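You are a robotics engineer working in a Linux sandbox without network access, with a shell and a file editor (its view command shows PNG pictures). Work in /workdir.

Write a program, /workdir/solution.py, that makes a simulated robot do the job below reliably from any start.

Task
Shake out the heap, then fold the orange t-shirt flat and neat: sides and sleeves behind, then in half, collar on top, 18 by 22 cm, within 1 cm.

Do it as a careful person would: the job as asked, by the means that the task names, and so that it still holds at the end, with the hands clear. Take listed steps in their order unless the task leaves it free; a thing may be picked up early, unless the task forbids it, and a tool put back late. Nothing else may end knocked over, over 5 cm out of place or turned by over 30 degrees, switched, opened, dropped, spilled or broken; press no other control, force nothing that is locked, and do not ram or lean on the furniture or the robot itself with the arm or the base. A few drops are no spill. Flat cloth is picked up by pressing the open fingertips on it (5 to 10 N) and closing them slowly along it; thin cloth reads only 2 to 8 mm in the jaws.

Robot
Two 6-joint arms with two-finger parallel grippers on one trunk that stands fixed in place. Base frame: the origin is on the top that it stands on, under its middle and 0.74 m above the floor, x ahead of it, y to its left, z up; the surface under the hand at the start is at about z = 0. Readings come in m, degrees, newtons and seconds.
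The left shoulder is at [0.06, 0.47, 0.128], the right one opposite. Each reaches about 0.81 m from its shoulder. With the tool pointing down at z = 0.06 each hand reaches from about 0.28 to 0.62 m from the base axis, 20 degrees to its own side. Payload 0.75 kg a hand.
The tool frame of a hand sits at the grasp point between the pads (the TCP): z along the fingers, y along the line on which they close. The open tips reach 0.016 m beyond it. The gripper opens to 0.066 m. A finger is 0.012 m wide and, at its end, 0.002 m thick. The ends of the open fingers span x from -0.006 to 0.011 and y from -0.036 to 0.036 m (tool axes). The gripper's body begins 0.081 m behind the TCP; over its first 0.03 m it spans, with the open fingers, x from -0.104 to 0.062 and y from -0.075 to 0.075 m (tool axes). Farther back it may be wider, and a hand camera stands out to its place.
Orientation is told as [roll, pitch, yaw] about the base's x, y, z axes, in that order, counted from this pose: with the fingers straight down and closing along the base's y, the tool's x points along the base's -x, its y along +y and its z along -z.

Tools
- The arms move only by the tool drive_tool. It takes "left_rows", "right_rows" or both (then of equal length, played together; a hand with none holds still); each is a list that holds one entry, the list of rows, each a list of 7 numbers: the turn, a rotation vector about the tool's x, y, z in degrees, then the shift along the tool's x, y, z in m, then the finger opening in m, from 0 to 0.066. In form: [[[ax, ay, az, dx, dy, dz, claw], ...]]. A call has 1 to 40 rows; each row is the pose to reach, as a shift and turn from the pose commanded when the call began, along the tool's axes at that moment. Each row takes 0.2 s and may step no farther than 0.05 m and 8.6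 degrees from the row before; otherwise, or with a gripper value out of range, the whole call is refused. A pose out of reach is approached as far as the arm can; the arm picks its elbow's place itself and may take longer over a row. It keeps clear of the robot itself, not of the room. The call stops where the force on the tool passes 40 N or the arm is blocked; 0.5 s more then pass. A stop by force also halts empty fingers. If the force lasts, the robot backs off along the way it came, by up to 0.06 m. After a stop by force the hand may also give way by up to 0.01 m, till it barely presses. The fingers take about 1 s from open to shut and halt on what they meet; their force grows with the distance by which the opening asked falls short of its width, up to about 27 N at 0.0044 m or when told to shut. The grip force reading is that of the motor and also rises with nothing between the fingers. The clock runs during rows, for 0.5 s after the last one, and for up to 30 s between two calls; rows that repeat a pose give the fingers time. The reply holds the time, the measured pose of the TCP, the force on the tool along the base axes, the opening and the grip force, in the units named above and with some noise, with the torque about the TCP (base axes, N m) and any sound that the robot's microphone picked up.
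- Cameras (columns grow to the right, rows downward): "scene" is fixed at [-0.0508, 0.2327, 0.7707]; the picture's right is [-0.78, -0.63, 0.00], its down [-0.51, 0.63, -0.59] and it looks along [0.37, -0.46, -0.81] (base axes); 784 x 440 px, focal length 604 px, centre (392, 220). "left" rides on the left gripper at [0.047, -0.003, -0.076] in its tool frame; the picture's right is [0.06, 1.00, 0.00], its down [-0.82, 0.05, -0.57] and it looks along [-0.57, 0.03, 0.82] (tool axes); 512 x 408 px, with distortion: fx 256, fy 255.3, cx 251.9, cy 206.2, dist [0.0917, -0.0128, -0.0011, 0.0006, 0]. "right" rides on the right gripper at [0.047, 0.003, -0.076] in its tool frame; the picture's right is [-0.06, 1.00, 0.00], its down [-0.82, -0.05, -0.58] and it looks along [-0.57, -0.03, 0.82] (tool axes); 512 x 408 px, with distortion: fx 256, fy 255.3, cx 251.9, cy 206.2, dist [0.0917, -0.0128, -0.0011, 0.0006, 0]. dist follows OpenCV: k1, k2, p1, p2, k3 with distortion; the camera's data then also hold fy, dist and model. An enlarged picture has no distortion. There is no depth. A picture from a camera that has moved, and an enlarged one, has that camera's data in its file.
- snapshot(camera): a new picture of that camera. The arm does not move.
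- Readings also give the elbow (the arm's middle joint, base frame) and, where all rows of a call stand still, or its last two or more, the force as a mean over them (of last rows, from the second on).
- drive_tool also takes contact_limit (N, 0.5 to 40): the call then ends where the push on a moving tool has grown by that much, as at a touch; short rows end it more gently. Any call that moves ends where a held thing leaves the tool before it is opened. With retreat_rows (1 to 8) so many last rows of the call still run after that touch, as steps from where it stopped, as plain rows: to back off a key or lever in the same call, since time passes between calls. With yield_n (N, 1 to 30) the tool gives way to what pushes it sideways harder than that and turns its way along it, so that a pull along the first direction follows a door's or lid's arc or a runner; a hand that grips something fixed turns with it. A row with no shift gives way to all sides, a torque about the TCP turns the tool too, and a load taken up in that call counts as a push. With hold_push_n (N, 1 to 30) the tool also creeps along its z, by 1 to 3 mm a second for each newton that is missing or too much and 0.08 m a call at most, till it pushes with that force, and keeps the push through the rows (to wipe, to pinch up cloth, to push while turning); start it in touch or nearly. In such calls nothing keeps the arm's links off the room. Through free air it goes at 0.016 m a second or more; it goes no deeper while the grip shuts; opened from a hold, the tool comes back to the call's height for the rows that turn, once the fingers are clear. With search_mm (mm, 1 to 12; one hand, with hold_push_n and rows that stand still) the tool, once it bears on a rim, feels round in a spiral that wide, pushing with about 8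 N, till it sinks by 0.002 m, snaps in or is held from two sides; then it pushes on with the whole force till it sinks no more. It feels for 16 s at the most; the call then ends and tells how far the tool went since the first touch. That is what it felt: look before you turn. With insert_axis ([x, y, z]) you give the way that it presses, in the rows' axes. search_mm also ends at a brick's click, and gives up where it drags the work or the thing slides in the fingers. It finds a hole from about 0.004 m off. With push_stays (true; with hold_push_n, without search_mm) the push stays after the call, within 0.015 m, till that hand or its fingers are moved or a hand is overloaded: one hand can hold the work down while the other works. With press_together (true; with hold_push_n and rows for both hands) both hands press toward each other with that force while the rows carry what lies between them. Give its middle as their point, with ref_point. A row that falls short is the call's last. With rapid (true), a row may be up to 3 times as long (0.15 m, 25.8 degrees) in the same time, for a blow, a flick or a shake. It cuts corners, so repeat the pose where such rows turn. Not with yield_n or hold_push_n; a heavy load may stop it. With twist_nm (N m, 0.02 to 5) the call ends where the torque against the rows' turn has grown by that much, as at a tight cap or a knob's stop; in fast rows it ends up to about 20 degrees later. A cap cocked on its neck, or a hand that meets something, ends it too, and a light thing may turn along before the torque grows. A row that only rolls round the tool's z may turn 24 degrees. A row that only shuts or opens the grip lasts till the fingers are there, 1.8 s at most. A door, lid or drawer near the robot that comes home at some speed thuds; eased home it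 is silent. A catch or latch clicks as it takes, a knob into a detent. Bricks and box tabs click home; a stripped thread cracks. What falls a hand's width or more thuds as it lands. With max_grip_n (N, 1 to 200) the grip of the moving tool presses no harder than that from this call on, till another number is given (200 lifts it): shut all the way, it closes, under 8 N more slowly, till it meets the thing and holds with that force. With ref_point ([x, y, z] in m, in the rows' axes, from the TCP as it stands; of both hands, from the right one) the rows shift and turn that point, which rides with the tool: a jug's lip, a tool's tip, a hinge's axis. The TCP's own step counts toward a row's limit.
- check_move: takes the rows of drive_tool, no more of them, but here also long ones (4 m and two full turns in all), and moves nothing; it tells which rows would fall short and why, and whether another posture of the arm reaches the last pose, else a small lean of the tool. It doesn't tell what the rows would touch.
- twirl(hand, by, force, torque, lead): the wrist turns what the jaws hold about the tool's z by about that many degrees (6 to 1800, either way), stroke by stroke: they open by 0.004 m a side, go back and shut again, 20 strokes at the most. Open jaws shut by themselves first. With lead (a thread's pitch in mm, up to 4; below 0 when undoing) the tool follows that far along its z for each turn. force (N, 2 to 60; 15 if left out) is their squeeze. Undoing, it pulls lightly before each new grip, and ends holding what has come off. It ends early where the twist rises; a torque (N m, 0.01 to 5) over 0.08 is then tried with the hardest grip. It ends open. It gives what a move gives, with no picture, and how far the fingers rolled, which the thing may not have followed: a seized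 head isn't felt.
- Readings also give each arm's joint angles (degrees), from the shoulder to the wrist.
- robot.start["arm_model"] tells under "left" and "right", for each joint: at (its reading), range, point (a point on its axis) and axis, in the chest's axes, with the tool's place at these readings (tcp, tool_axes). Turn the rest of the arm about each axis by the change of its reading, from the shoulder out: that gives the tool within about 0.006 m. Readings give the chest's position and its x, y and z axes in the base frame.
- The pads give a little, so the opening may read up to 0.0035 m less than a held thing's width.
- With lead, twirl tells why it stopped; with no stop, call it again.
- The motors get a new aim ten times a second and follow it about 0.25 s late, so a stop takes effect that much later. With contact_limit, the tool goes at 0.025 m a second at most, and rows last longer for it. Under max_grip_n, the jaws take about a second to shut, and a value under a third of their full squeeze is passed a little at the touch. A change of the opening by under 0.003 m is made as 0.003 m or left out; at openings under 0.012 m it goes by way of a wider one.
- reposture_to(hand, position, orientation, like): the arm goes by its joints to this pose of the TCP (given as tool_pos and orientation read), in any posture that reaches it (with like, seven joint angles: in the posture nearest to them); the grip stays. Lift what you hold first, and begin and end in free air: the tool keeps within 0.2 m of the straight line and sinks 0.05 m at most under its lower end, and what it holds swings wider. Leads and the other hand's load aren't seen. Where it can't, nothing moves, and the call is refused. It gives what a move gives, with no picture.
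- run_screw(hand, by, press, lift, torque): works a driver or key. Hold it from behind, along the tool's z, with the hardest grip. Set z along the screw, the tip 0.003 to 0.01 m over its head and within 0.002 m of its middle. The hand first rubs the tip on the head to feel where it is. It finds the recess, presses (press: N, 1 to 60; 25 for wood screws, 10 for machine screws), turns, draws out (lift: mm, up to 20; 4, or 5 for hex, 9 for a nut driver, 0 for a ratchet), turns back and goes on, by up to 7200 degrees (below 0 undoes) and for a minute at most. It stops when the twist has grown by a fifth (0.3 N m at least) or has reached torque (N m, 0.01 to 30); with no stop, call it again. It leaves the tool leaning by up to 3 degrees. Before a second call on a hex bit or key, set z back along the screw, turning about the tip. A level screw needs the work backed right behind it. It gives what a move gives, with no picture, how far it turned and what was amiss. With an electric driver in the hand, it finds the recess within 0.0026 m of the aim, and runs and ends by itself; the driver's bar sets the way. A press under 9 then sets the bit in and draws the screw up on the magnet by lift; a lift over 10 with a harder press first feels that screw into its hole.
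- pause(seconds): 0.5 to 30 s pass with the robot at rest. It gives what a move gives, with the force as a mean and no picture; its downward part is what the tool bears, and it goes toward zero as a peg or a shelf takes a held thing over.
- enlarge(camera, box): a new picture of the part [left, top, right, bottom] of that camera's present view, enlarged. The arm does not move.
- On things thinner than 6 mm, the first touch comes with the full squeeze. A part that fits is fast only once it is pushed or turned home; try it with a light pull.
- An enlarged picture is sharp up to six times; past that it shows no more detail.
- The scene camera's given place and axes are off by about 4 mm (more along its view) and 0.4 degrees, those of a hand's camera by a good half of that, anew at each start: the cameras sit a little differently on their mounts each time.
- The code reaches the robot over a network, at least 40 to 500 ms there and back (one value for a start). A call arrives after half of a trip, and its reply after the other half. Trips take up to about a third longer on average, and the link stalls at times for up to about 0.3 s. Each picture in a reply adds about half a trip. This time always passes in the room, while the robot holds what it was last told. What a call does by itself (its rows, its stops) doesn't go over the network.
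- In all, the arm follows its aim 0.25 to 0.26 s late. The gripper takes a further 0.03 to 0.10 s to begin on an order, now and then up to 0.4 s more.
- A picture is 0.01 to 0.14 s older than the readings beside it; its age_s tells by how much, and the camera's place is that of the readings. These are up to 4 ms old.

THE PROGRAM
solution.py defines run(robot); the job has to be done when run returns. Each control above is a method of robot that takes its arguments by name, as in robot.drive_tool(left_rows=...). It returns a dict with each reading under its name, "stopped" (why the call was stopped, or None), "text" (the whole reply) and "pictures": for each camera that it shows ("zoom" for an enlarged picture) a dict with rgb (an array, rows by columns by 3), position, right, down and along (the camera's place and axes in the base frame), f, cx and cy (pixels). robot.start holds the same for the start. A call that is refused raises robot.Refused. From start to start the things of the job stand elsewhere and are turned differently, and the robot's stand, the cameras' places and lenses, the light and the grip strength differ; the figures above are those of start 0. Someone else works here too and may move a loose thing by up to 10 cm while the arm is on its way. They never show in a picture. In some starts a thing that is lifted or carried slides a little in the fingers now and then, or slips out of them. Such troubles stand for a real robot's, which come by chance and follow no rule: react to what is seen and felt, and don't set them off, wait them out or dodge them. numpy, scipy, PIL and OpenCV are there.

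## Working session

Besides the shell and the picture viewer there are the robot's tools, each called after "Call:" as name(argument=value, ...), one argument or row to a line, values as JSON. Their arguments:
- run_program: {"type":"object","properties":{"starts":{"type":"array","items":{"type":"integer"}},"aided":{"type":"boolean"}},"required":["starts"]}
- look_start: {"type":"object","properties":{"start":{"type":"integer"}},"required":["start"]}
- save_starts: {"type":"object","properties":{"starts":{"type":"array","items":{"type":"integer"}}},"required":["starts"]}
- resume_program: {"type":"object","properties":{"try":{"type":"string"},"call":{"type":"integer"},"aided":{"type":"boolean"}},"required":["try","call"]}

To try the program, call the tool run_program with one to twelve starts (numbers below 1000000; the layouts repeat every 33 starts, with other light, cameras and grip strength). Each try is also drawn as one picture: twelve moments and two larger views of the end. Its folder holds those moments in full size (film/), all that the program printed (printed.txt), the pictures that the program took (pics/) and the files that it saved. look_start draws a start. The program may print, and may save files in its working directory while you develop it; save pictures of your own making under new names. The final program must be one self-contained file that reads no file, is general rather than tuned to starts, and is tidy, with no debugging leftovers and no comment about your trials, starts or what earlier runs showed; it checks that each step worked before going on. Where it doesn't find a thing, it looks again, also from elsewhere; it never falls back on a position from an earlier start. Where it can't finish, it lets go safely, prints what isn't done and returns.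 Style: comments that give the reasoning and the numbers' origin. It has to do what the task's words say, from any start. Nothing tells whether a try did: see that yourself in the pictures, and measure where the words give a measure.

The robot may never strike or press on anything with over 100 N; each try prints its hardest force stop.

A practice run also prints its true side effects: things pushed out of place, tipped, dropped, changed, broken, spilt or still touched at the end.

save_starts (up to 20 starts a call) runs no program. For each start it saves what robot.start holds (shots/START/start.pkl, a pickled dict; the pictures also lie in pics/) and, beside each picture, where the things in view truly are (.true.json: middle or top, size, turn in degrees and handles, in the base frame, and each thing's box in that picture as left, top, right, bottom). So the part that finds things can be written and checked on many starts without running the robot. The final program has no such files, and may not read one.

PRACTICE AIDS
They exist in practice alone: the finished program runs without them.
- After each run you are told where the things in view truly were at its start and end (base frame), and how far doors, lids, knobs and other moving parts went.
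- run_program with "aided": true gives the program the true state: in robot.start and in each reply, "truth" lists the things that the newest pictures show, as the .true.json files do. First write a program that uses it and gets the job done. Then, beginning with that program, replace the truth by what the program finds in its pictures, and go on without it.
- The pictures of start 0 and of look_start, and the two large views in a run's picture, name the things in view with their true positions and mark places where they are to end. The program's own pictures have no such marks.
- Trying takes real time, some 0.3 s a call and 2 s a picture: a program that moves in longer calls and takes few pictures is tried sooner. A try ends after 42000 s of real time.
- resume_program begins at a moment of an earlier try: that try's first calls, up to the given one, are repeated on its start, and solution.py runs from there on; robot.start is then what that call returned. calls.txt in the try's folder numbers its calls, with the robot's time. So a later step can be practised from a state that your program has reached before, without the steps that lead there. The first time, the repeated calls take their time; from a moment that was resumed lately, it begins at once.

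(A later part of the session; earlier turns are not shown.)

```bash
cd /workdir; sed -n 900,1400p solution.py
```

```text
    def extent(self, axis, sign, places):
        """How far the cloth goes along one axis, at these places on the other; 0 where there is none."""
        found = [sign * self.cells[np.abs(self.cells[:, 1 - axis] - place) < 0.002, axis] for place in np.ravel(places)]
        return np.reshape([f.max() + MAP.cell / 4 if len(f) else 0.0 for f in found], np.shape(places))

    def edge(self, side, u):
        return self.extent(1, SIGN[side], u)

    def top(self, v):
        return self.extent(0, 1, v)

    def hem(self, v):
        return -self.extent(0, -1, v)

    def overhang(self, side):
        """How far anything sticks out beyond the line of that side."""
        return (SIGN[side] * self.cells[:, 1]).max() - self.half

    def size(self):
        """Width and length: midway between the mean extents and the smallest rectangle round it all.

        The length is taken beside the print, which notches the outline where it runs over the crease.
        """
        us, vs = np.linspace(0.15, 0.85, 15) * self.length, np.outer([-1, 1], np.linspace(0.45, 0.8, 7)) * self.half
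        means = np.mean(self.edge("left", us) + self.edge("right", us)), np.mean(self.top(vs) - self.hem(vs))
        _, sides, turn = cv2.minAreaRect(self.cells.astype(np.float32))
        return (np.add(means, sides[::-1] if abs(np.cos(np.radians(turn))) > 0.707 else sides)) / 2

    def shows_front(self):
        """The print on the chest is a white patch of some 50 cm2. Its rim is sharp, whereas glare fades out."""
        u, v = np.moveaxis(self.uv(MAP.xy), -1, 0)
        patch = largest(self.sight.white & (np.abs(v) < 0.04) & (u > 0.11))
        rim = grown(patch, 0.004) & ~patch
        return patch.sum() * MAP.cell ** 2 > 0.0018 and np.percentile(self.sight.steep[rim], 75) > 0.065

    def cuff(self, side):
        """The outer corner of a sleeve, as u and distance from the middle."""
        cells = self.cells[self.cells[:, 0] > 0.18] * [1.0, SIGN[side]]
        reach = cells @ [0.25, 1.0]
        return cells[reach > reach.max() - 0.004].mean(0)

    def seam(self, side, v):
        """The u at which a turned-down shoulder begins at that distance from the middle, or None.

        Its seam stands as a roll 0.03 m wide and 0.01 m above the body, and slopes by about 0.55.
        """
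        us, vs = np.arange(0.06, self.length - 0.03, 0.002), v + np.linspace(-0.012, 0.024, 10)
        heights = MAP.at(self.sight.height, self.xy(*np.broadcast_arrays(us[None], SIGN[side] * vs[:, None])))
        raised = np.clip(heights - np.median(heights[:, :25]), 0, 0.01)
        # The first step up on the way from the hem counts, so raised cloth already passed is a penalty.
        steps = ndimage.correlate1d(raised, np.repeat([-0.1, 0.1], 10), axis=1, mode="nearest")
        steps -= np.cumsum(raised, 1) / 50
        if np.median(steps.max(1)) < 0.003:
            return None
        return np.median(us[steps.argmax(1)] - 0.55 * (vs - v))

    def rucked(self, side, seam):
        """Whether the body has a wrinkle just before the shoulder's seam, where a finger would catch it."""
        us, vs = np.meshgrid(np.arange(-0.07, -0.015, 0.002), np.arange(0.06, 0.125, 0.002))
        before = MAP.at(self.sight.height, self.xy(seam + us + 0.55 * (vs - 0.105), SIGN[side] * vs))
        return np.percentile(before, 85) - np.median(self.sight.height[self.sight.mask][self.cells[:, 0] < 0.11]) > 0.001


# ---------------------------------------------------------------- the work

WIDTH, LENGTH, TOLERANCE = 0.18, 0.22, 0.01         # the packet that the task asks for
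STRIP = WIDTH - 0.0085                    # the side folds flatten and spread under the upper half
SMOOTH_STRIP = 0.421                      # its mean length from hem to shoulders when it has no slack
HEM_X = 0.53                              # with the hem here, both hands reach all that they have to
DROP = -0.005                             # a smoothing stroke sinks by this much, as the pleat gives way
GIVE = 0.004                              # the soft joints fall this far short in a slide along the table

# A crease is a roll that takes up cloth, the more the thicker it is, and a last stroke draws on it
# too. So a hand stops this far short of its spot's mirror image across the crease.
SHORT = {"hem": 0.009, "cuff": 0.017, "collar": 0.013}

# The ways in which open_collar grips, in turn: the slide, the tips' height and the most that may be read.
SEAM_GRIPS = [(0.0, 0.0053, 0.0033), (0.02, 0.0065, 0.0039), (0.014, 0.0053, 0.0039)]

# The shirt is about 0.316 m wide and 0.43 m long. Its cuffs' outer corners are 0.32 m from the hem
# and 0.24 m from the middle, and its shoulders' seams about 0.39 m from the hem. Spots on it are
# measured from its outline; these sizes only tell where a part belongs once it is spread.


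def opposite(side):
    return SIDES[side == "left"]


class Folder:
    """The steps of the job. Each returns whether the hands did their part; a look then tells the result."""

    def __init__(self, hands, eyes):
        self.hands, self.eyes = hands, eyes
        self.misses = 0                         # failed attempts in a row, up to 3
        self.openings = 0                       # attempts at open_collar since the last shake

    def bite(self):
        """After each miss the fingers go this much farther in from the edge."""
        return 0.003 * self.misses

    def press(self):
        """Aimed this far into the table, the soft joints press with 5 to 10 N."""
        return -0.003 - 0.001 * self.misses

    def pinch(self, goals, opening, slides=None, above=0.08, stand=0, stages=(0.0,), reading=(FIRM, WIDE)):
        """Sets the open fingertips on the cloth and shuts them. Lets go again unless all read within reading."""
        hands = self.hands
        goals = {side: hands.nearest(side, T) for side, T in goals.items()}
        if not apart(*goals.values()):
            raise OutOfReach()
        # A leaning finger touches with its corner, 0.008 m from its middle.
        goals = {side: shifted(T, 0.008 * abs(T[2, 0]) * UP) for side, T in goals.items()}

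        def over(height):
            return {side: shifted(T, height * UP) for side, T in goals.items()}

        self.eyes.go(stand)
        # One arm travels at a time, as their ways may cross. Just over the cloth, the readings
        # tell how far the soft joints fall short, and the last stretch makes up for that.
        down = (all(hands.travel({side: T}, opening) for side, T in over(above).items())
                and hands.follow({side: [(T, opening)] for side, T in over(0.028).items()}, 0.025)
                and all(hands.home_in(over(height), opening) for height in stages))
        if down and not self.eyes.moved():
            widths = hands.shut(slides or dict.fromkeys(SIDES, (0.0, 0.0)))
            if all(reading[0] < width < reading[1] for width in widths.values()):
                return True
        hands.let_go(SIDES, opening, ease=SAG)
        return False

    def carry(self, goals, paths, opening, slides=None, strokes=None, **options):
        """Pinches, takes the cloth along these poses and lets go. Both hands go back if one loses it."""
        hands, count = self.hands, len(paths["left"])
        paths = {side: [hands.nearest(side, T) for T in path] for side, path in paths.items()}
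        for side, stroke in (strokes or {}).items():
            hands.nearest(side, shifted(paths[side][-1], stroke))
        if not self.pinch(goals, opening, slides, **options):
            return False
        starts = {side: shifted(hands.aimed(side), 0.02 * UP) for side in SIDES}
        for first, last in ((0, 2), (2, 4), (4, count - 1)):
            arrived = hands.follow({side: [(T, 0.0) for T in path[first:last]] for side, path in paths.items()}, 0.028)
            if not (arrived and all(hands.holds(side) for side in SIDES)):
                back = last - 1 if arrived else first
                hands.follow({side: [(T, 0.0) for T in path[:back][::-1] + [starts[side]]]
                              for side, path in paths.items()}, 0.028)
                hands.let_go(SIDES)
                return False
        hands.home_in({side: path[-1] for side, path in paths.items()}, 0.0)
        hands.let_go(SIDES, 0.016 if strokes else 0.03, strokes=strokes)
        return True

    def put_down(self):
        """Lowers whatever the hands still hold, and lets go of it."""
        hands = self.hands
        shut = [side for side in SIDES if hands.opening[side] == 0]
        if shut:
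            hands.follow({side: [(shifted(hands.aimed(side), min(0.04 - tips(hands.aimed(side))[2], 0.0) * UP), 0.0)]
                          for side in shut}, 0.028)
            hands.let_go(shut)

    def shake_out(self, ends, by_shoulders=False):
        """Lifts the shirt by two ends, shakes it, and draws it over the table toward the robot.

        The ends that stick out of the heap are the sleeves. Held 0.46 m apart, just under their
        span, and 0.45 m high, the shirt hangs free and the shakes undo its twists. Drawn in from
        near the wall, it comes to lie with the hem away from the robot. It hangs 0.32 m below
        the cuffs and 0.39 m below the shoulders, so these are laid down nearer.
        """
        hands = self.hands
        span, hang, last = (SHOULDER + 0.003, 0.39, 0.16) if by_shoulders else (0.235, 0.32, 0.28)

        def held(x, half, z, inward, forward=0.0):
            return {side: (grip((x, SIGN[side] * half), z, (0, -SIGN[side]), (forward, -SIGN[side] * inward)), 0.0)
                    for side in SIDES}

        def along(stops, *pace, **options):
            arrived = hands.follow({side: [stop[side] for stop in stops] for side in SIDES}, *pace, **options)
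            return arrived and all(hands.holds(side) for side in SIDES)

        # The heap is small, so the hands lean apart till their bodies clear each other.
        for lean in (15, 22, 29, 36):
            goals = {side: grip(xy - self.bite() * out, self.press(), -out, -lean * out) for side, (xy, out) in ends.items()}
            if apart(*goals.values()):
                break
        if not self.pinch(goals, 0.045, above=0.13):
            return False
        raised = {side: (shifted(hands.aimed(side), 0.10 * UP), 0.0) for side in SIDES}
        lift = [raised, held(0.30, min(span, 0.17), 0.30, 30), held(0.32, span - 0.005, 0.45, 50)]
        shakes = [held(x, span - 0.005, z, 50) for x, z in [(0.38, 0.41), (0.28, 0.46)] * 2 + [(0.34, 0.44)]]
        lay = [held(0.55, span, hang + 0.04, 35, 20), held(0.54, span, hang - 0.03, 30, 10),
               held(0.46, span, hang - 0.13, 20), held(last, span, 0.025, 15)]
        done = along(lift, 0.045) and along(shakes, 0.125, 25, rapid=True) and along(lay, 0.035)
        if not done:
            along([held(0.30, span, 0.03, 15)], 0.035)
        hands.let_go(SIDES, 0.045)
        self.openings = 0
        return done

    def open_collar(self, shirt, seams):
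        """Turns back the shoulders, which have fallen onto the body.

        The jaws straddle the seam, tilted by 7 degrees so that one finger rests on the shoulder and
        the other passes over the body. Two layers read up to 3.3 mm. If that grip fails, the tool
        slides as the jaws shut, so that the finger over the body stays and cannot gather it; the
        shoulder may then double up in the jaws and read a little more.
        """
        slide, height, most = SEAM_GRIPS[self.openings]
        goals, paths, self.openings = {}, {}, self.openings + 1
        for side, u in seams.items():
            k, inward = SIGN[side], -SIGN[side] * shirt.v
            a, b = shirt.xy(u + 0.022, k * 0.105), shirt.xy(0.395, k * 0.11)
            goals[side] = grip(a, height, inward, 20 * inward - 7 * shirt.u)
            paths[side] = swing(a - slide * shirt.u, b, 0.07, 0.018, inward, [20 * inward] * 2)
        return self.carry(goals, paths, 0.046, dict.fromkeys(SIDES, -slide * shirt.u),
                          stages=(0.006, 0.0), reading=(0.001, most))

    def draw(self, grips, targets, height):
        """Lifts cloth a little and draws it to the targets. A grip is a spot, facing, lean and slide."""
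        goals, paths, slides = {}, {}, {}
        for side, (a, facing, lean, slides[side]) in grips.items():
            goals[side], a = grip(a, self.press(), facing, lean), a + slides[side]
            paths[side] = [grip(a + t * (targets[side] - a), 0.015 + share * (height - 0.015), facing, lean)
                           for t, share in ((0, 0.3), (0, 1), (0.2, 1), (0.45, 0.8), (0.75, 0.45), (0.9, 0.18), (1, 0))]
        return self.carry(goals, paths, 0.036, slides)

    def spread_sleeves(self, shirt):
        """Draws the cuffs apart, which takes out the pleat that is left between them."""
        grips, targets = {}, {}
        for side in SIDES:
            k, (u, v) = SIGN[side], shirt.cuff(side)
            grips[side] = shirt.xy(u - 0.012, k * (v - 0.012 - self.bite())), -shirt.u, np.zeros(2), -0.01 * k * shirt.v
            targets[side] = shirt.xy(0.315, k * min(v + 0.015, 0.228))
        return self.draw(grips, targets, 0.06)

    def hem_grip(self, shirt, side):
        """At a corner of the hem the jaws close across the side, leaning so that the hand clears the wall.

        Returns spot, facing, lean and slide: the tool slides inward as the jaws shut, so that the
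        outer finger does most of the gathering.
        """
        k, edge = SIGN[side], shirt.edge(side, 0.025)
        spot = shirt.xy(shirt.hem(k * (edge - 0.015)) + 0.016, k * (edge - 0.005 - self.bite()))
        return spot, -shirt.u, -22 * shirt.u, -0.012 * k * shirt.v

    @staticmethod
    def homeward(shirt, places, way):
        """Where places (u, v) belong with the hem at HEM_X, moved along way till none is pushed back."""
        targets = {side: np.array([HEM_X - u, v]) for side, (u, v) in places.items()}
        lack = max((shirt.xy(*places[side]) - targets[side]) @ way for side in SIDES) + 0.004
        # The trunk's foot and the wall leave room for the hands from x = 0.115 to 0.555 m.
        room = min(0.555 - x if way[0] > 0 else x - 0.115 for x, _ in targets.values())
        return {side: target + max(min(lack, room), 0.0) * way for side, target in targets.items()}

    def pull_hem(self, shirt, least=0.0):
        """Draws the hem away from the robot, with its corners at least so far from the middle."""
        grips, places = {side: self.hem_grip(shirt, side) for side in SIDES}, {}
        for side, (spot, _, _, slide) in grips.items():
            u, v = shirt.uv(spot + 0.7 * slide)
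            places[side] = u, SIGN[side] * max(abs(v), least)
        return self.draw(grips, self.homeward(shirt, places, -shirt.u), 0.03)

    def pull_shoulders(self, shirt):
        """Draws the shoulders toward the robot. The jaws close across their seams, which slope by 25 degrees."""
        grips, places = {}, {}
        for side in SIDES:
            k = SIGN[side]
            v = min(0.15, shirt.edge(side, 0.33) - 0.02)
            u, facing = shirt.top(k * v) - 0.008 - self.bite(), unit(0.47 * shirt.u - k * shirt.v)
            grips[side] = shirt.xy(u, k * v), facing, 15 * facing, -0.008 * shirt.u
            places[side] = max(u - 0.008, 0.378), k * (v + 0.004)
        return self.draw(grips, self.homeward(shirt, places, shirt.u), 0.06)

    def fold_side(self, shirt, side):
        """Turns one side over with both hands: the near one at the hem, the far one at the cuff.

        The tools slide inward by half the opening as the jaws shut. Thus the inner fingers stay and
        drag nothing, and the cloth under them goes to its mirror image across the crease. The second
        crease is measured from the first, so that an error in that one is made up for.
        """
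        other, k, crease, opening = opposite(side), SIGN[side], STRIP / 2, 0.036
        second = shirt.half < 0.145
        if second:
            shirt.align(other, crease + 0.0025)     # the first crease's roll bulges out by that much
        else:
            shirt.square()

        def way(u, v):
            return u * shirt.u + k * v * shirt.v

        spot, facing, lean, _ = self.hem_grip(shirt, side)
        (u, v), slide = shirt.uv(spot) * [1, k] - [0, opening / 2], way(0, -opening / 2 - GIVE)
        goals, slides = {side: grip(spot, self.press(), facing, lean)}, {side: slide}
        target = shirt.xy(u, k * (2 * crease - v + SHORT["hem"]))
        paths = {side: swing(spot + slide, target, 0.042, 0.024, facing, [lean, lean])}

        # The far hand reaches across, facing out along the sleeve's lower edge at 40 degrees, and
        # leans as far as its arm needs. It turns with the sleeve, so that the cuff lands untwisted.
        out, into = turned(np.array([0.0, 1.0]), 40), turned(np.array([0.0, 1.0]), 130)
        spot = shirt.cuff(side) - (0.016 + self.bite()) * out + 0.006 * into
        u, v = spot + opening / 2 * into
        a, b = shirt.xy(*spot * [1, k]), shirt.xy(u, k * (2 * crease - v + SHORT["cuff"]))
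        facing, slides[other] = way(*out), (opening / 2 + GIVE) * way(*into)
        for lean in (25, 30, 35, 40, 45):
            goals[other] = grip(a, self.press(), facing, lean * facing)
            q = self.hands.arms[other].reach(goals[other])
            if q is not None and gap(self.hands.arms[other].true_pose(q), goals[other])[1] < 1:
                break
        # The second cuff lands on the first, 0.01 m higher.
        paths[other] = swing(a + slides[other], b, 0.55 * (v - crease), 0.034 if second else 0.024, facing,
                             [lean * facing, 40 * facing], -k * 90)
        strokes = {side: np.r_[way(0, -0.03), DROP], other: np.r_[-0.03 * facing, DROP]}
        return self.carry(goals, paths, opening, slides, strokes, stand=1)

    def fold_half(self, strip):
        """Turns the collar's half over onto the hem's, which brings the front and the collar on top.

        The jaws straddle the shoulders' seams near the strip's corners, so as to take all layers.
        The cloth under the inner finger goes to its mirror image across the crease, and farther by
        any slack, which the swing draws out. It lands on the 0.03 m of the lower half. The hands are
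        only 0.14 m apart, so they lean away from each other.
        """
        edges = {side: np.median(strip.edge(side, np.linspace(0.36, 0.39, 7))) for side in SIDES}
        half, opening, goals, paths = sum(edges.values()) / 2, 0.042, {}, {}
        slide = -(opening / 2 + GIVE) * strip.u
        slack = np.clip(SMOOTH_STRIP - strip.top(np.linspace(-0.07, 0.07, 15)).mean(), -0.01, 0.02)
        for side in SIDES:
            k, inward, margin = SIGN[side], -SIGN[side] * strip.v, 0.016 + self.bite()
            v = k * (edges[side] - margin)
            u = strip.top(v) - 0.012 - self.bite()
            mirrored = 2 * LENGTH - (u - opening / 2 + slack) + SHORT["collar"]
            a, b = strip.xy(u, v), strip.xy(mirrored, k * (half - margin))
            goals[side] = grip(a, self.press() + 0.003, inward, 28 * inward)
            paths[side] = swing(a + slide, b, 0.1, 0.036, inward, [28 * inward] * 2)
        return self.carry(goals, paths, opening, dict.fromkeys(SIDES, slide),
                          dict.fromkeys(SIDES, np.r_[-0.02 * strip.u, DROP]))

    def smooth(self, packet):
        """Strokes the collar and the shoulders down toward the hem, then pats the packet flat.

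        The two fingers, in two lanes, touch it along four lines, 0.02 m or more inside its edges.
        A stroke sinks with the top, from 0.042 to 0.026 m; a pat goes down to 0.02 m. Pats on the
        crease's roll spread it by a few millimetres, so it gets them only if the packet is short.
        """
        hands, side, opening = self.hands, SIDES[int(packet.origin[1] < 0)], 0.044

        def at(u, v, height):
            return grip(packet.xy(u, v), height, -packet.u, -12 * packet.u)

        def along(poses, pace=0.04):
            return hands.follow({side: [(T, opening) for T in poses]}, pace)

        def stroke(v):
            if not (along([at(0.12, v, 0.11), at(0.12, v, 0.06)]) and hands.home_in({side: at(0.115, v, 0.042)}, opening)):
                return False
            end = shifted(hands.aimed(side), np.r_[-0.07 * packet.u, -0.016])
            return along([end], 0.015) and along([shifted(end, 0.08 * UP)])

        us = np.linspace(0.06, packet.length - (0.025 if packet.size()[1] < LENGTH else 0.06), 5)
        spots = [(u, -opening) for u in us] + [(u, opening) for u in us[::-1]]
        self.eyes.go(0)
        done = (hands.travel({side: at(0.12, opening, 0.12)}, opening) and not self.eyes.moved()
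                and stroke(opening) and stroke(-opening)
                and along([at(u, v, height + SAG / 2) for u, v in spots for height in (0.085, 0.02, 0.02, 0.085, 0.085)]))
        along([shifted(hands.aimed(side), 0.05 * UP)])
        return done


# ---------------------------------------------------------------- the job

class Job:
    """Looks, does the step that the shirt's shape calls for, and looks again."""

    def __init__(self, hands, eyes):
        self.hands, self.eyes, self.folder = hands, eyes, Folder(hands, eyes)
        self.shakes = 0
        self.made = []                          # the steps made since the last shake
        self.astray = False                     # whether the last step was out of reach

    def do(self):
        """Returns the folded shirt's layout. Nine steps get there; the rest are for mending."""
        folder, failures = self.folder, 0
        for _ in range(30):
            sight = self.eyes.look()
            step = self.choose(sight)
            if step is None:
                return Layout(sight)
            try:
                self.astray, worked = False, step[0](*step[1:])
            except OutOfReach:
                folder.put_down()
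                self.astray, worked = True, False
            failures = 0 if worked else failures + 1
            folder.misses = min(failures, 3)
            if failures == 6:
                break
            if worked and step[0] == folder.shake_out:
                self.shakes, self.made = self.shakes + 1, []
            elif worked:
                self.made.append(step[0])
        raise Unfinished(f"the step '{step[0].__name__}' and what follows it")

    def choose(self, sight):
        folder = self.folder
        if self.shakes == 0:
            return folder.shake_out, far_ends(sight)
        shirt = Layout(sight)
        if folder.fold_half in self.made and shirt.length < 0.27:
            return None if folder.smooth in self.made else (folder.smooth, shirt)
        if shirt.crooked < 0.02 and shirt.length > 0.37 and self.astray:
            return self.toward_place(shirt) or (folder.pull_hem, shirt)
        if shirt.crooked < 0.015 and 0.148 < shirt.half < 0.17:
            step = self.for_open(shirt)
            if step:
                return step
        elif shirt.crooked < 0.02 and shirt.length > 0.37 and shirt.half < 0.14:
            # A sleeve stands out by 0.07 m or more, the shoulder of a folded side by less than 0.04.
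            side = max(SIDES, key=shirt.overhang)
            if shirt.half > 0.105 and shirt.overhang(side) > 0.05:
                return folder.fold_side, shirt, side
            if shirt.half <= 0.105 and shirt.overhang(side) < 0.06:
                return folder.fold_half, shirt
        if 0.13 < shirt.half < 0.18 and not self.astray and folder.fold_side not in self.made and self.stretches() < 5:
            return self.stretch, shirt
        return self.shake_again(shirt)

    def shake_again(self, shirt):
        if self.shakes > 3:
            raise Unfinished("the shirt does not open flat, so it is not folded")
        return self.folder.shake_out, *near_ends(shirt.sight)

    def stretch(self, shirt):
        """A body that lies askew or pleated comes right when it is drawn back and forth, at its full width."""
        back = shirt.length > 0.37 and self.stretches() % 2
        return self.folder.pull_shoulders(shirt) if back else self.folder.pull_hem(shirt, least=0.141)

    def stretches(self):
        return self.made.count(self.stretch)

    def for_open(self, shirt):
        folder = self.folder
        if shirt.length < 0.335:
            if folder.openings == len(SEAM_GRIPS):
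                return self.shake_again(shirt)
            seams = {side: shirt.seam(side, 0.105) for side in SIDES}
            if None in seams.values():
                return None
            if self.stretches() == 0 and any(shirt.rucked(side, seams[side]) for side in SIDES):
                return self.stretch, shirt
            return folder.open_collar, shirt, seams
        if shirt.length < 0.37:
            return None
        if shirt.shows_front():
            raise Unfinished("the shirt lies open but face up, so it is not folded")
        for step in (folder.spread_sleeves, folder.pull_shoulders, folder.pull_hem):
            if step not in self.made:
                return step, shirt
        if shirt.length < 0.415 and self.made[-1] == folder.pull_hem and self.made.count(folder.pull_shoulders) < 2:
            return folder.pull_shoulders, shirt
        pulls = self.made.count(folder.pull_shoulders) + self.made.count(folder.pull_hem)
        return pulls < 6 and self.toward_place(shirt) or (folder.fold_side, shirt, "left")

    def toward_place(self, shirt):
        """The pull that brings the shirt nearer to where it is folded, or None if it lies there."""
        (x, y), sideways = shirt.origin, shirt.xy(0.32, 0.0)[1]
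        if x < HEM_X - 0.02:
            return self.folder.pull_hem, shirt
        if x > HEM_X + 0.02 or abs(sideways) > 0.018:
            return self.folder.pull_shoulders, shirt
        if abs(y) > 0.035:
            return self.folder.pull_hem, shirt
        return None


def report(packet):
    width, length = packet.size()
    print(f"The shirt is folded to {100 * width:.1f} by {100 * length:.1f} cm.")
    if max(abs(width - WIDTH), abs(length - LENGTH)) > TOLERANCE:
        print("Not done: that is more than 1 cm off 18 by 22 cm.")
    if np.percentile(packet.sight.height[packet.sight.mask], 90) > 0.045:     # the layers make 0.03 m
        print("Not done: it does not lie flat.")
    if not packet.shows_front():
        print("Not done: the front with the collar is not seen on top.")


def work(job):
    robot = job.hands.robot
    try:
        for side in SIDES:
            job.hands.place(side, *job.eyes.stand(0, side))
        report(job.do())
    except (Unfinished, OutOfReach, robot.Refused) as trouble:
        print(f"Not done: {trouble}.")
    try:
        job.folder.put_down()
        job.eyes.go(0)
    except (OutOfReach, robot.Refused) as trouble:
        print(f"The hands could not be taken away: {trouble}.")


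def run(robot):
    hands = Hands(robot)
    work(Job(hands, Eyes(hands)))
```

Call:
save_starts(
  starts=[128,129,130,131,132,133,134,135,136,137,138,139],
)

```text
shots/128: start.pkl, pics/000_scene.true.json, pics/000_right.true.json, pics/000_left.true.json
shots/129: start.pkl, pics/000_scene.true.json, pics/000_right.true.json, pics/000_left.true.json
shots/130: start.pkl, pics/000_scene.true.json, pics/000_right.true.json, pics/000_left.true.json
shots/131: start.pkl, pics/000_scene.true.json, pics/000_right.true.json, pics/000_left.true.json
shots/132: start.pkl, pics/000_scene.true.json, pics/000_right.true.json, pics/000_left.true.json
shots/133: start.pkl, pics/000_scene.true.json, pics/000_right.true.json, pics/000_left.true.json
shots/134: start.pkl, pics/000_scene.true.json, pics/000_right.true.json, pics/000_left.true.json
shots/135: start.pkl, pics/000_scene.true.json, pics/000_right.true.json, pics/000_left.true.json
shots/136: start.pkl, pics/000_scene.true.json, pics/000_right.true.json, pics/000_left.true.json
shots/137: start.pkl, pics/000_scene.true.json, pics/000_right.true.json, pics/000_left.true.json
shots/138: start.pkl, pics/000_scene.true.json, pics/000_right.true.json, pics/000_left.true.json
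shots/139: start.pkl, pics/000_scene.true.json, pics/000_right.true.json, pics/000_left.true.json
```

Call:
run_program(
  starts=[128,129,130,131],
  aided=false,
)

```text
start 128: the program ran to its end; ended at 438 s after 276 calls; force stops 0; side effects: none; picture: runs/056_start128/film.png
truly, at the start (base frame, m): orange t-shirt middle [0.194, 0.043, 0.032], its own corners (two of the hem, then the upper outer ends) [[0.117, 0.022, 0.001], [0.187, 0.045, 0.001], [0.262, -0.044, 0.001], [0.125, 0.107, 0.001]], the middle of its top edge [0.281, 0.037, 0.005], 20% lying open
truly, at the end (base frame, m): orange t-shirt middle [0.416, 0.003, 0.012], its own corners (two of the hem, then the upper outer ends) [[0.533, 0.033, 0.019], [0.524, -0.015, 0.011], [0.415, 0.04, 0.014], [0.394, -0.039, 0.013]], the middle of its top edge [0.495, 0.015, 0.006], 27% lying open
The shirt is folded to 18.2 by 21.6 cm.

start 129: the program ran to its end; ended at 495 s after 325 calls; force stops 0; side effects: none; picture: runs/056_start129/film.png
truly, at the start (base frame, m): orange t-shirt middle [0.312, 0.037, 0.032], its own corners (two of the hem, then the upper outer ends) [[0.233, 0.046, 0.001], [0.306, 0.041, 0.001], [0.343, -0.07, 0.001], [0.271, 0.122, 0.001]], the middle of its top edge [0.39, -0.001, 0.005], 21% lying open
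truly, at the end (base frame, m): orange t-shirt middle [0.415, -0.006, 0.012], its own corners (two of the hem, then the upper outer ends) [[0.541, 0.024, 0.016], [0.545, -0.034, 0.011], [0.386, 0.025, 0.013], [0.384, -0.036, 0.014]], the middle of its top edge [0.494, -0.003, 0.006], 28% lying open
The shirt is folded to 18.3 by 22.5 cm.

start 130: the program ran to its end; ended at 497 s after 312 calls; force stops 2, the hardest at 45 N; side effects: none; picture: runs/056_start130/film.png
truly, at the start (base frame, m): orange t-shirt middle [0.287, 0.042, 0.032], its own corners (two of the hem, then the upper outer ends) [[0.208, 0.041, 0.001], [0.281, 0.046, 0.001], [0.332, -0.059, 0.001], [0.236, 0.122, 0.001]], the middle of its top edge [0.37, 0.015, 0.005], 21% lying open
truly, at the end (base frame, m): orange t-shirt middle [0.332, -0.222, 0.033], its own corners (two of the hem, then the upper outer ends) [[0.266, -0.257, 0.002], [0.298, -0.162, 0.001], [0.363, -0.209, 0.023], [0.295, -0.166, 0.02]], the middle of its top edge [0.31, -0.256, 0.073], 15% lying open
Not done: the step 'shake_out' and what follows it.

start 131: the program ran to its end; ended at 381 s after 255 calls; force stops 0; side effects: none; picture: runs/056_start131/film.png
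truly, at the start (base frame, m): orange t-shirt middle [0.277, 0.058, 0.032], its own corners (two of the hem, then the upper outer ends) [[0.199, 0.071, 0.001], [0.271, 0.063, 0.001], [0.304, -0.049, 0.001], [0.24, 0.145, 0.001]], the middle of its top edge [0.354, 0.018, 0.005], 21% lying open
truly, at the end (base frame, m): orange t-shirt middle [0.426, -0.003, 0.012], its own corners (two of the hem, then the upper outer ends) [[0.54, 0.014, 0.012], [0.538, -0.047, 0.018], [0.418, 0.037, 0.015], [0.427, -0.037, 0.013]], the middle of its top edge [0.512, -0.009, 0.006], 27% lying open
The shirt is folded to 18.1 by 21.8 cm.
```

View /workdir/runs/056_start130/film.png

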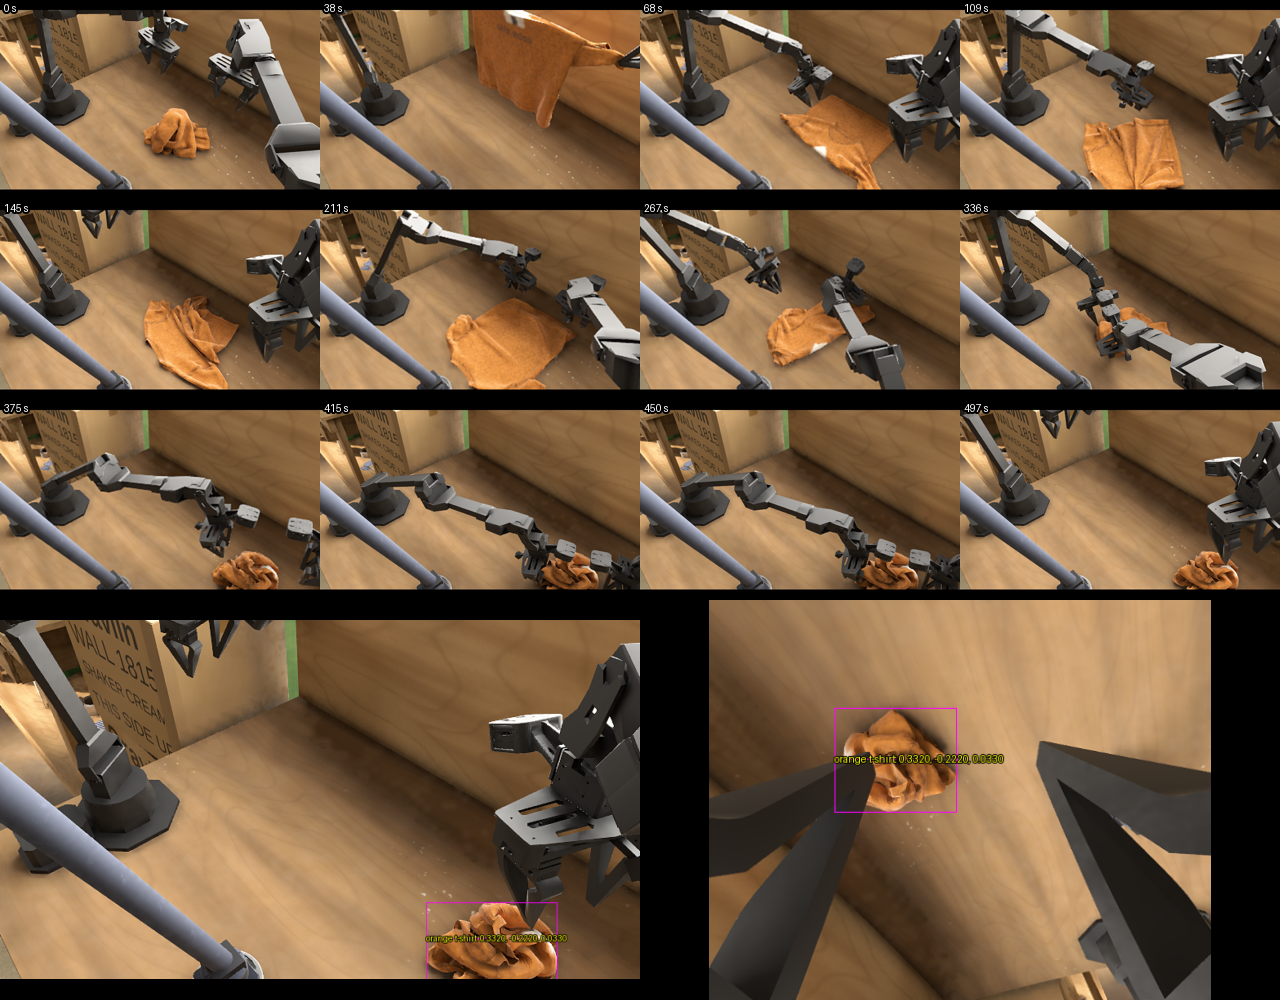

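```bash
cd /workdir; cat dev/rebuild.py; cat runs/056_start130/printed.txt; cut -c1-170 runs/056_start130/calls.txt | grep -v snapshot | head -230
```

```text
# rebuild.py run start... : looks from the pictures of a run without the harness
import sys,os; sys.path.insert(0,'/workdir/dev'); os.environ['OPENBLAS_NUM_THREADS']='1'
from lib import *
import vis
for s in sys.argv[2:]:
    os.chdir('/workdir'); st=pickle.load(open(f'shots/{s}/start.pkl','rb')); os.chdir(f'runs/{sys.argv[1]}_start{s}'); START=int(s)
    class R: start=st
    hands=Hands(R); eyes=Eyes(hands); cal=eyes.calibration
    def campose(p): u,_,vt=np.linalg.svd(np.array([p[k] for k in("right","down","along")]).T); return pose(p['position'],u@vt)
    mount={h:np.linalg.inv(campose(st['pictures'][h]))@hands.read(h) for h in SIDES}
    fs=sorted(glob.glob('pics/*.png'),key=lambda f:int(f[5:].split('_')[0])); names=[f.split('_')[1][:-4] for f in fs]
    pat=['left','right','scene']+['left','right']*3; first=True
    if os.path.exists('log.txt'): os.remove('log.txt')
    for i in range(len(fs)):
        if names[i:i+9]!=pat: continue
        vs=[]
        for f,c in zip(fs[i:i+9],pat):
            p=vis.load(f)
            if c=='scene': vs.append(View(c,p)); continue
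            T=campose(p)@mount[c]; v=View(c,p,hands.arms[c].reach(T,False)); v.mask_fingers(T); vs.append(v)
        cal.update(vs,first); first=False; eyes.views=vs; S=Sight(vs)
        class P: n=int(fs[i+8][5:].split('_')[0]); truth=None
        F=Layout(S); tag='x'
        if P.n>30 and F.length<0.27 and F.half<0.11: tag='end'
        elif F.length>0.37 and F.half<0.105: tag='fold_half'
        elif F.length>0.37 and F.half<0.14: tag='fold_sider'
        keep(P,eyes,S,tag); us=np.arange(0.02,0.42,0.04)
        log('STEP',tag,f'half {F.half:.3f} len {F.length:.3f} crooked {F.crooked:.3f} at',F.origin,f'turn {np.degrees(np.arcsin(F.u[1])):.1f} over',*[round(F.overhang(s),3) for s in SIDES],'size',F.size(),'white',int(S.white.sum()),'seams',[F.seam(s,0.105) for s in SIDES] if 0.2<F.length<0.335 and F.half>0.13 else '',P.n)
        log('EDGES',*[(F.edge(s,us)*1000).round().astype(int) for s in SIDES],'top',(F.top(np.linspace(0.07,-0.07,5))*1000).round().astype(int),'hem',(F.hem(np.linspace(0.07,-0.07,5))*1000).round().astype(int))
Not done: the step 'shake_out' and what follows it.
1 1.8 s reposture_to
2 3.6 s reposture_to
3 4.7 s drive_tool
7 8.8 s drive_tool
10 11.2 s drive_tool
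13 15.9 s drive_tool
16 22.5 s drive_tool
17 24.8 s drive_tool
18 27.3 s drive_tool
19 29.1 s drive_tool
20 30.2 s drive_tool
22 34.0 s drive_tool
23 37.5 s drive_tool
24 39.3 s drive_tool
25 44.1 s drive_tool
26 45.6 s drive_tool
27 47.0 s drive_tool
28 49.1 s drive_tool
32 53.1 s drive_tool
35 55.6 s drive_tool
38 60.2 s drive_tool
41 65.2 s drive_tool
42 68.0 s drive_tool
43 70.8 s drive_tool
44 72.1 s drive_tool
45 73.2 s drive_tool
46 74.1 s drive_tool
48 78.0 s drive_tool
49 79.3 s drive_tool
50 80.9 s drive_tool
51 82.8 s drive_tool
52 84.0 s drive_tool
53 85.3 s drive_tool
54 86.7 s drive_tool
55 89.2 s drive_tool
59 93.2 s drive_tool
62 95.7 s drive_tool
65 100.4 s drive_tool
68 105.4 s drive_tool
69 108.7 s drive_tool
70 111.7 s drive_tool
71 113.0 s drive_tool
72 114.1 s drive_tool
74 116.6 s drive_tool
75 117.8 s drive_tool
76 119.3 s drive_tool
77 120.7 s drive_tool
78 121.8 s drive_tool
79 123.1 s drive_tool
80 124.5 s drive_tool
81 127.6 s drive_tool
85 131.6 s drive_tool
88 134.1 s drive_tool
91 138.7 s drive_tool
94 143.8 s drive_tool
98 148.0 s drive_tool
101 150.4 s drive_tool
104 155.1 s drive_tool
107 160.0 s drive_tool
108 162.3 s drive_tool
109 164.7 s drive_tool
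110 166.4 s drive_tool
111 167.6 s drive_tool
113 171.7 s drive_tool
114 175.1 s drive_tool
115 176.9 s drive_tool
116 183.2 s drive_tool
117 184.7 s drive_tool
118 186.1 s drive_tool
119 188.4 s drive_tool
123 192.6 s drive_tool
126 195.0 s drive_tool
129 199.7 s drive_tool
132 204.4 s drive_tool
133 207.6 s drive_tool
134 210.9 s drive_tool
135 212.3 s drive_tool
136 213.4 s drive_tool
138 215.9 s drive_tool
139 217.1 s drive_tool
140 218.2 s drive_tool
141 219.4 s drive_tool
142 220.4 s drive_tool
143 221.7 s drive_tool
144 223.1 s drive_tool
145 226.1 s drive_tool
149 230.2 s drive_tool
152 232.6 s drive_tool
155 237.3 s drive_tool
158 244.0 s drive_tool
159 247.2 s drive_tool
160 250.3 s drive_tool
161 251.8 s drive_tool
162 253.1 s drive_tool
164 255.7 s drive_tool
165 257.3 s drive_tool
166 259.2 s drive_tool
167 261.9 s drive_tool
168 263.2 s drive_tool
169 264.3 s drive_tool
170 265.9 s drive_tool
171 267.4 s drive_tool
172 271.6 s drive_tool
176 275.7 s drive_tool
179 278.2 s drive_tool
182 282.9 s drive_tool
185 287.9 s drive_tool
186 290.4 s drive_tool
187 293.1 s drive_tool
188 294.9 s drive_tool
189 296.0 s drive_tool
191 299.7 s drive_tool
192 302.5 s drive_tool
193 304.0 s drive_tool
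194 305.6 s drive_tool
195 306.9 s drive_tool
196 309.5 s drive_tool
197 310.4 s reposture_to
198 311.4 s reposture_to
202 315.5 s drive_tool
205 317.9 s drive_tool
208 322.6 s drive_tool
211 327.2 s drive_tool
212 329.8 s drive_tool
213 332.5 s drive_tool
214 334.3 s drive_tool
215 335.4 s drive_tool
217 339.1 s drive_tool
218 343.4 s drive_tool
219 346.3 s drive_tool
220 347.9 s drive_tool
221 349.2 s drive_tool
222 351.4 s drive_tool
223 352.3 s reposture_to
224 353.3 s reposture_to
228 357.3 s drive_tool
231 359.7 s drive_tool
234 364.4 s drive_tool
237 369.1 s drive_tool
238 372.4 s drive_tool
239 374.8 s drive_tool
240 376.5 s drive_tool
241 377.9 s drive_tool
243 382.4 s drive_tool
244 383.9 s drive_tool
245 385.2 s drive_tool
246 388.6 s drive_tool
250 392.6 s drive_tool
253 395.1 s drive_tool
256 399.7 s drive_tool
259 405.8 s drive_tool
260 409.1 s drive_tool
261 411.6 s drive_tool
262 413.4 s drive_tool
263 414.6 s drive_tool
265 418.3 s drive_tool
266 419.7 s drive_tool
267 421.1 s drive_tool
268 424.5 s drive_tool
272 428.5 s drive_tool
275 431.0 s drive_tool
278 435.6 s drive_tool
281 440.7 s drive_tool
282 444.0 s drive_tool
283 446.6 s drive_tool
284 448.4 s drive_tool
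285 449.5 s drive_tool
287 454.7 s drive_tool
288 456.1 s drive_tool
289 457.4 s drive_tool
290 460.8 s drive_tool
294 464.8 s drive_tool
297 467.3 s drive_tool
300 472.0 s drive_tool
303 477.4 s drive_tool
304 480.9 s drive_tool
305 483.4 s drive_tool
306 485.3 s drive_tool
307 486.5 s drive_tool
309 491.0 s drive_tool
310 492.4 s drive_tool
311 493.8 s drive_tool
312 497.1 s drive_tool
```

```bash
cd /workdir; python3 dev/rebuild.py 056 130 >/dev/null 2>&1; grep STEP runs/056_start130/log.txt; cat dev/mont.py; ls runs/056_start130/*.png runs/056_start130/film; ls runs | grep -E '^05[4-6]'
```

```text
STEP x half 0.074 len 0.232 crooked 0.038 at [ 0.353 -0.043] turn 51.9 over 0.008 0.003 size [0.149 0.207] white 0 seams  17
STEP x half 0.157 len 0.295 crooked 0.005 at [0.521 0.016] turn -2.3 over 0.055 0.097 size [0.401 0.284] white 254 seams [np.float64(0.1543000000000001), np.float64(0.14300000000000007)] 49
STEP x half 0.153 len 0.300 crooked 0.074 at [0.379 0.006] turn -7.4 over 0.08 0.075 size [0.329 0.309] white 0 seams [np.float64(0.08670000000000003), np.float64(0.08990000000000004)] 82
STEP x half 0.156 len 0.341 crooked 0.078 at [0.495 0.059] turn -19.6 over 0.081 0.011 size [0.333 0.361] white 0 seams  113
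STEP x half 0.156 len 0.348 crooked 0.080 at [0.5   0.061] turn -20.8 over 0.082 0.004 size [0.331 0.354] white 0 seams  127
STEP x half 0.143 len 0.422 crooked 0.015 at [0.516 0.004] turn 0.3 over 0.065 0.097 size [0.375 0.412] white 0 seams  156
STEP fold_sider half 0.136 len 0.417 crooked 0.009 at [0.517 0.025] turn -2.2 over 0.063 0.107 size [0.366 0.417] white 0 seams  184
STEP fold_half half 0.086 len 0.412 crooked 0.032 at [0.525 0.053] turn 9.1 over 0.041 0.009 size [0.203 0.423] white 263 seams  213
STEP end half 0.087 len 0.223 crooked 0.038 at [0.388 0.059] turn 20.1 over 0.007 0.016 size [0.18  0.239] white 0 seams  241
STEP end half 0.062 len 0.212 crooked 0.016 at [ 0.403 -0.299] turn 45.4 over 0.009 0.018 size [0.139 0.201] white 0 seams  269
STEP end half 0.060 len 0.210 crooked 0.017 at [ 0.406 -0.294] turn 43.1 over 0.012 0.021 size [0.136 0.205] white 0 seams  292
STEP end half 0.061 len 0.213 crooked 0.017 at [ 0.408 -0.295] turn 42.6 over 0.01 0.021 size [0.139 0.196] white 0 seams  315
STEP end half 0.061 len 0.210 crooked 0.018 at [ 0.409 -0.294] turn 42.2 over 0.011 0.022 size [0.141 0.195] white 0 seams  338
import sys
from PIL import Image, ImageDraw
def mont(files, out='/tmp/m.png', cols=3, w=640):
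    ims=[]
    for f in files:
        im=Image.open(f).convert('RGB'); s=w/im.size[0]
        im=im.resize((w,int(im.size[1]*s)),Image.LANCZOS)
        d=ImageDraw.Draw(im); t='/'.join(f.split('/')[-3:]); d.rectangle([0,0,6*len(t)+4,12],fill=(0,0,0)); d.text((2,0),t,fill=(255,255,0)); ims.append(im)
    rows=[ims[i:i+cols] for i in range(0,len(ims),cols)]
    H=sum(max(i.size[1] for i in r) for r in rows)
    m=Image.new('RGB',(w*min(cols,len(ims)),H)); y=0
    for r in rows:
        for k,i in enumerate(r): m.paste(i,(k*w,y))
        y+=max(i.size[1] for i in r)
    m.save(out)
if __name__=='__main__':
    mont(sys.argv[3:],cols=int(sys.argv[1]),w=int(sys.argv[2]))
runs/056_start130/film.png
runs/056_start130/look017_x.png
runs/056_start130/look049_x.png
runs/056_start130/look082_x.png
runs/056_start130/look113_x.png
runs/056_start130/look127_x.png
runs/056_start130/look156_x.png
runs/056_start130/look184_fold_sider.png
runs/056_start130/look213_fold_half.png
runs/056_start130/look241_end.png
runs/056_start130/look269_end.png
runs/056_start130/look292_end.png
runs/056_start130/look315_end.png
runs/056_start130/look338_end.png

runs/056_start130/film:
00_0s.png
01_38s.png
02_68s.png
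03_109s.png
04_145s.png
05_211s.png
06_267s.png
07_336s.png
08_375s.png
09_415s.png
10_450s.png
11_497s.png
056_start128
056_start129
056_start130
056_start131
```

```bash
cd /workdir; python3 dev/mont.py 3 620 $(ls runs/056_start130/look*.png | head -11)
```

```text
(no output)
```

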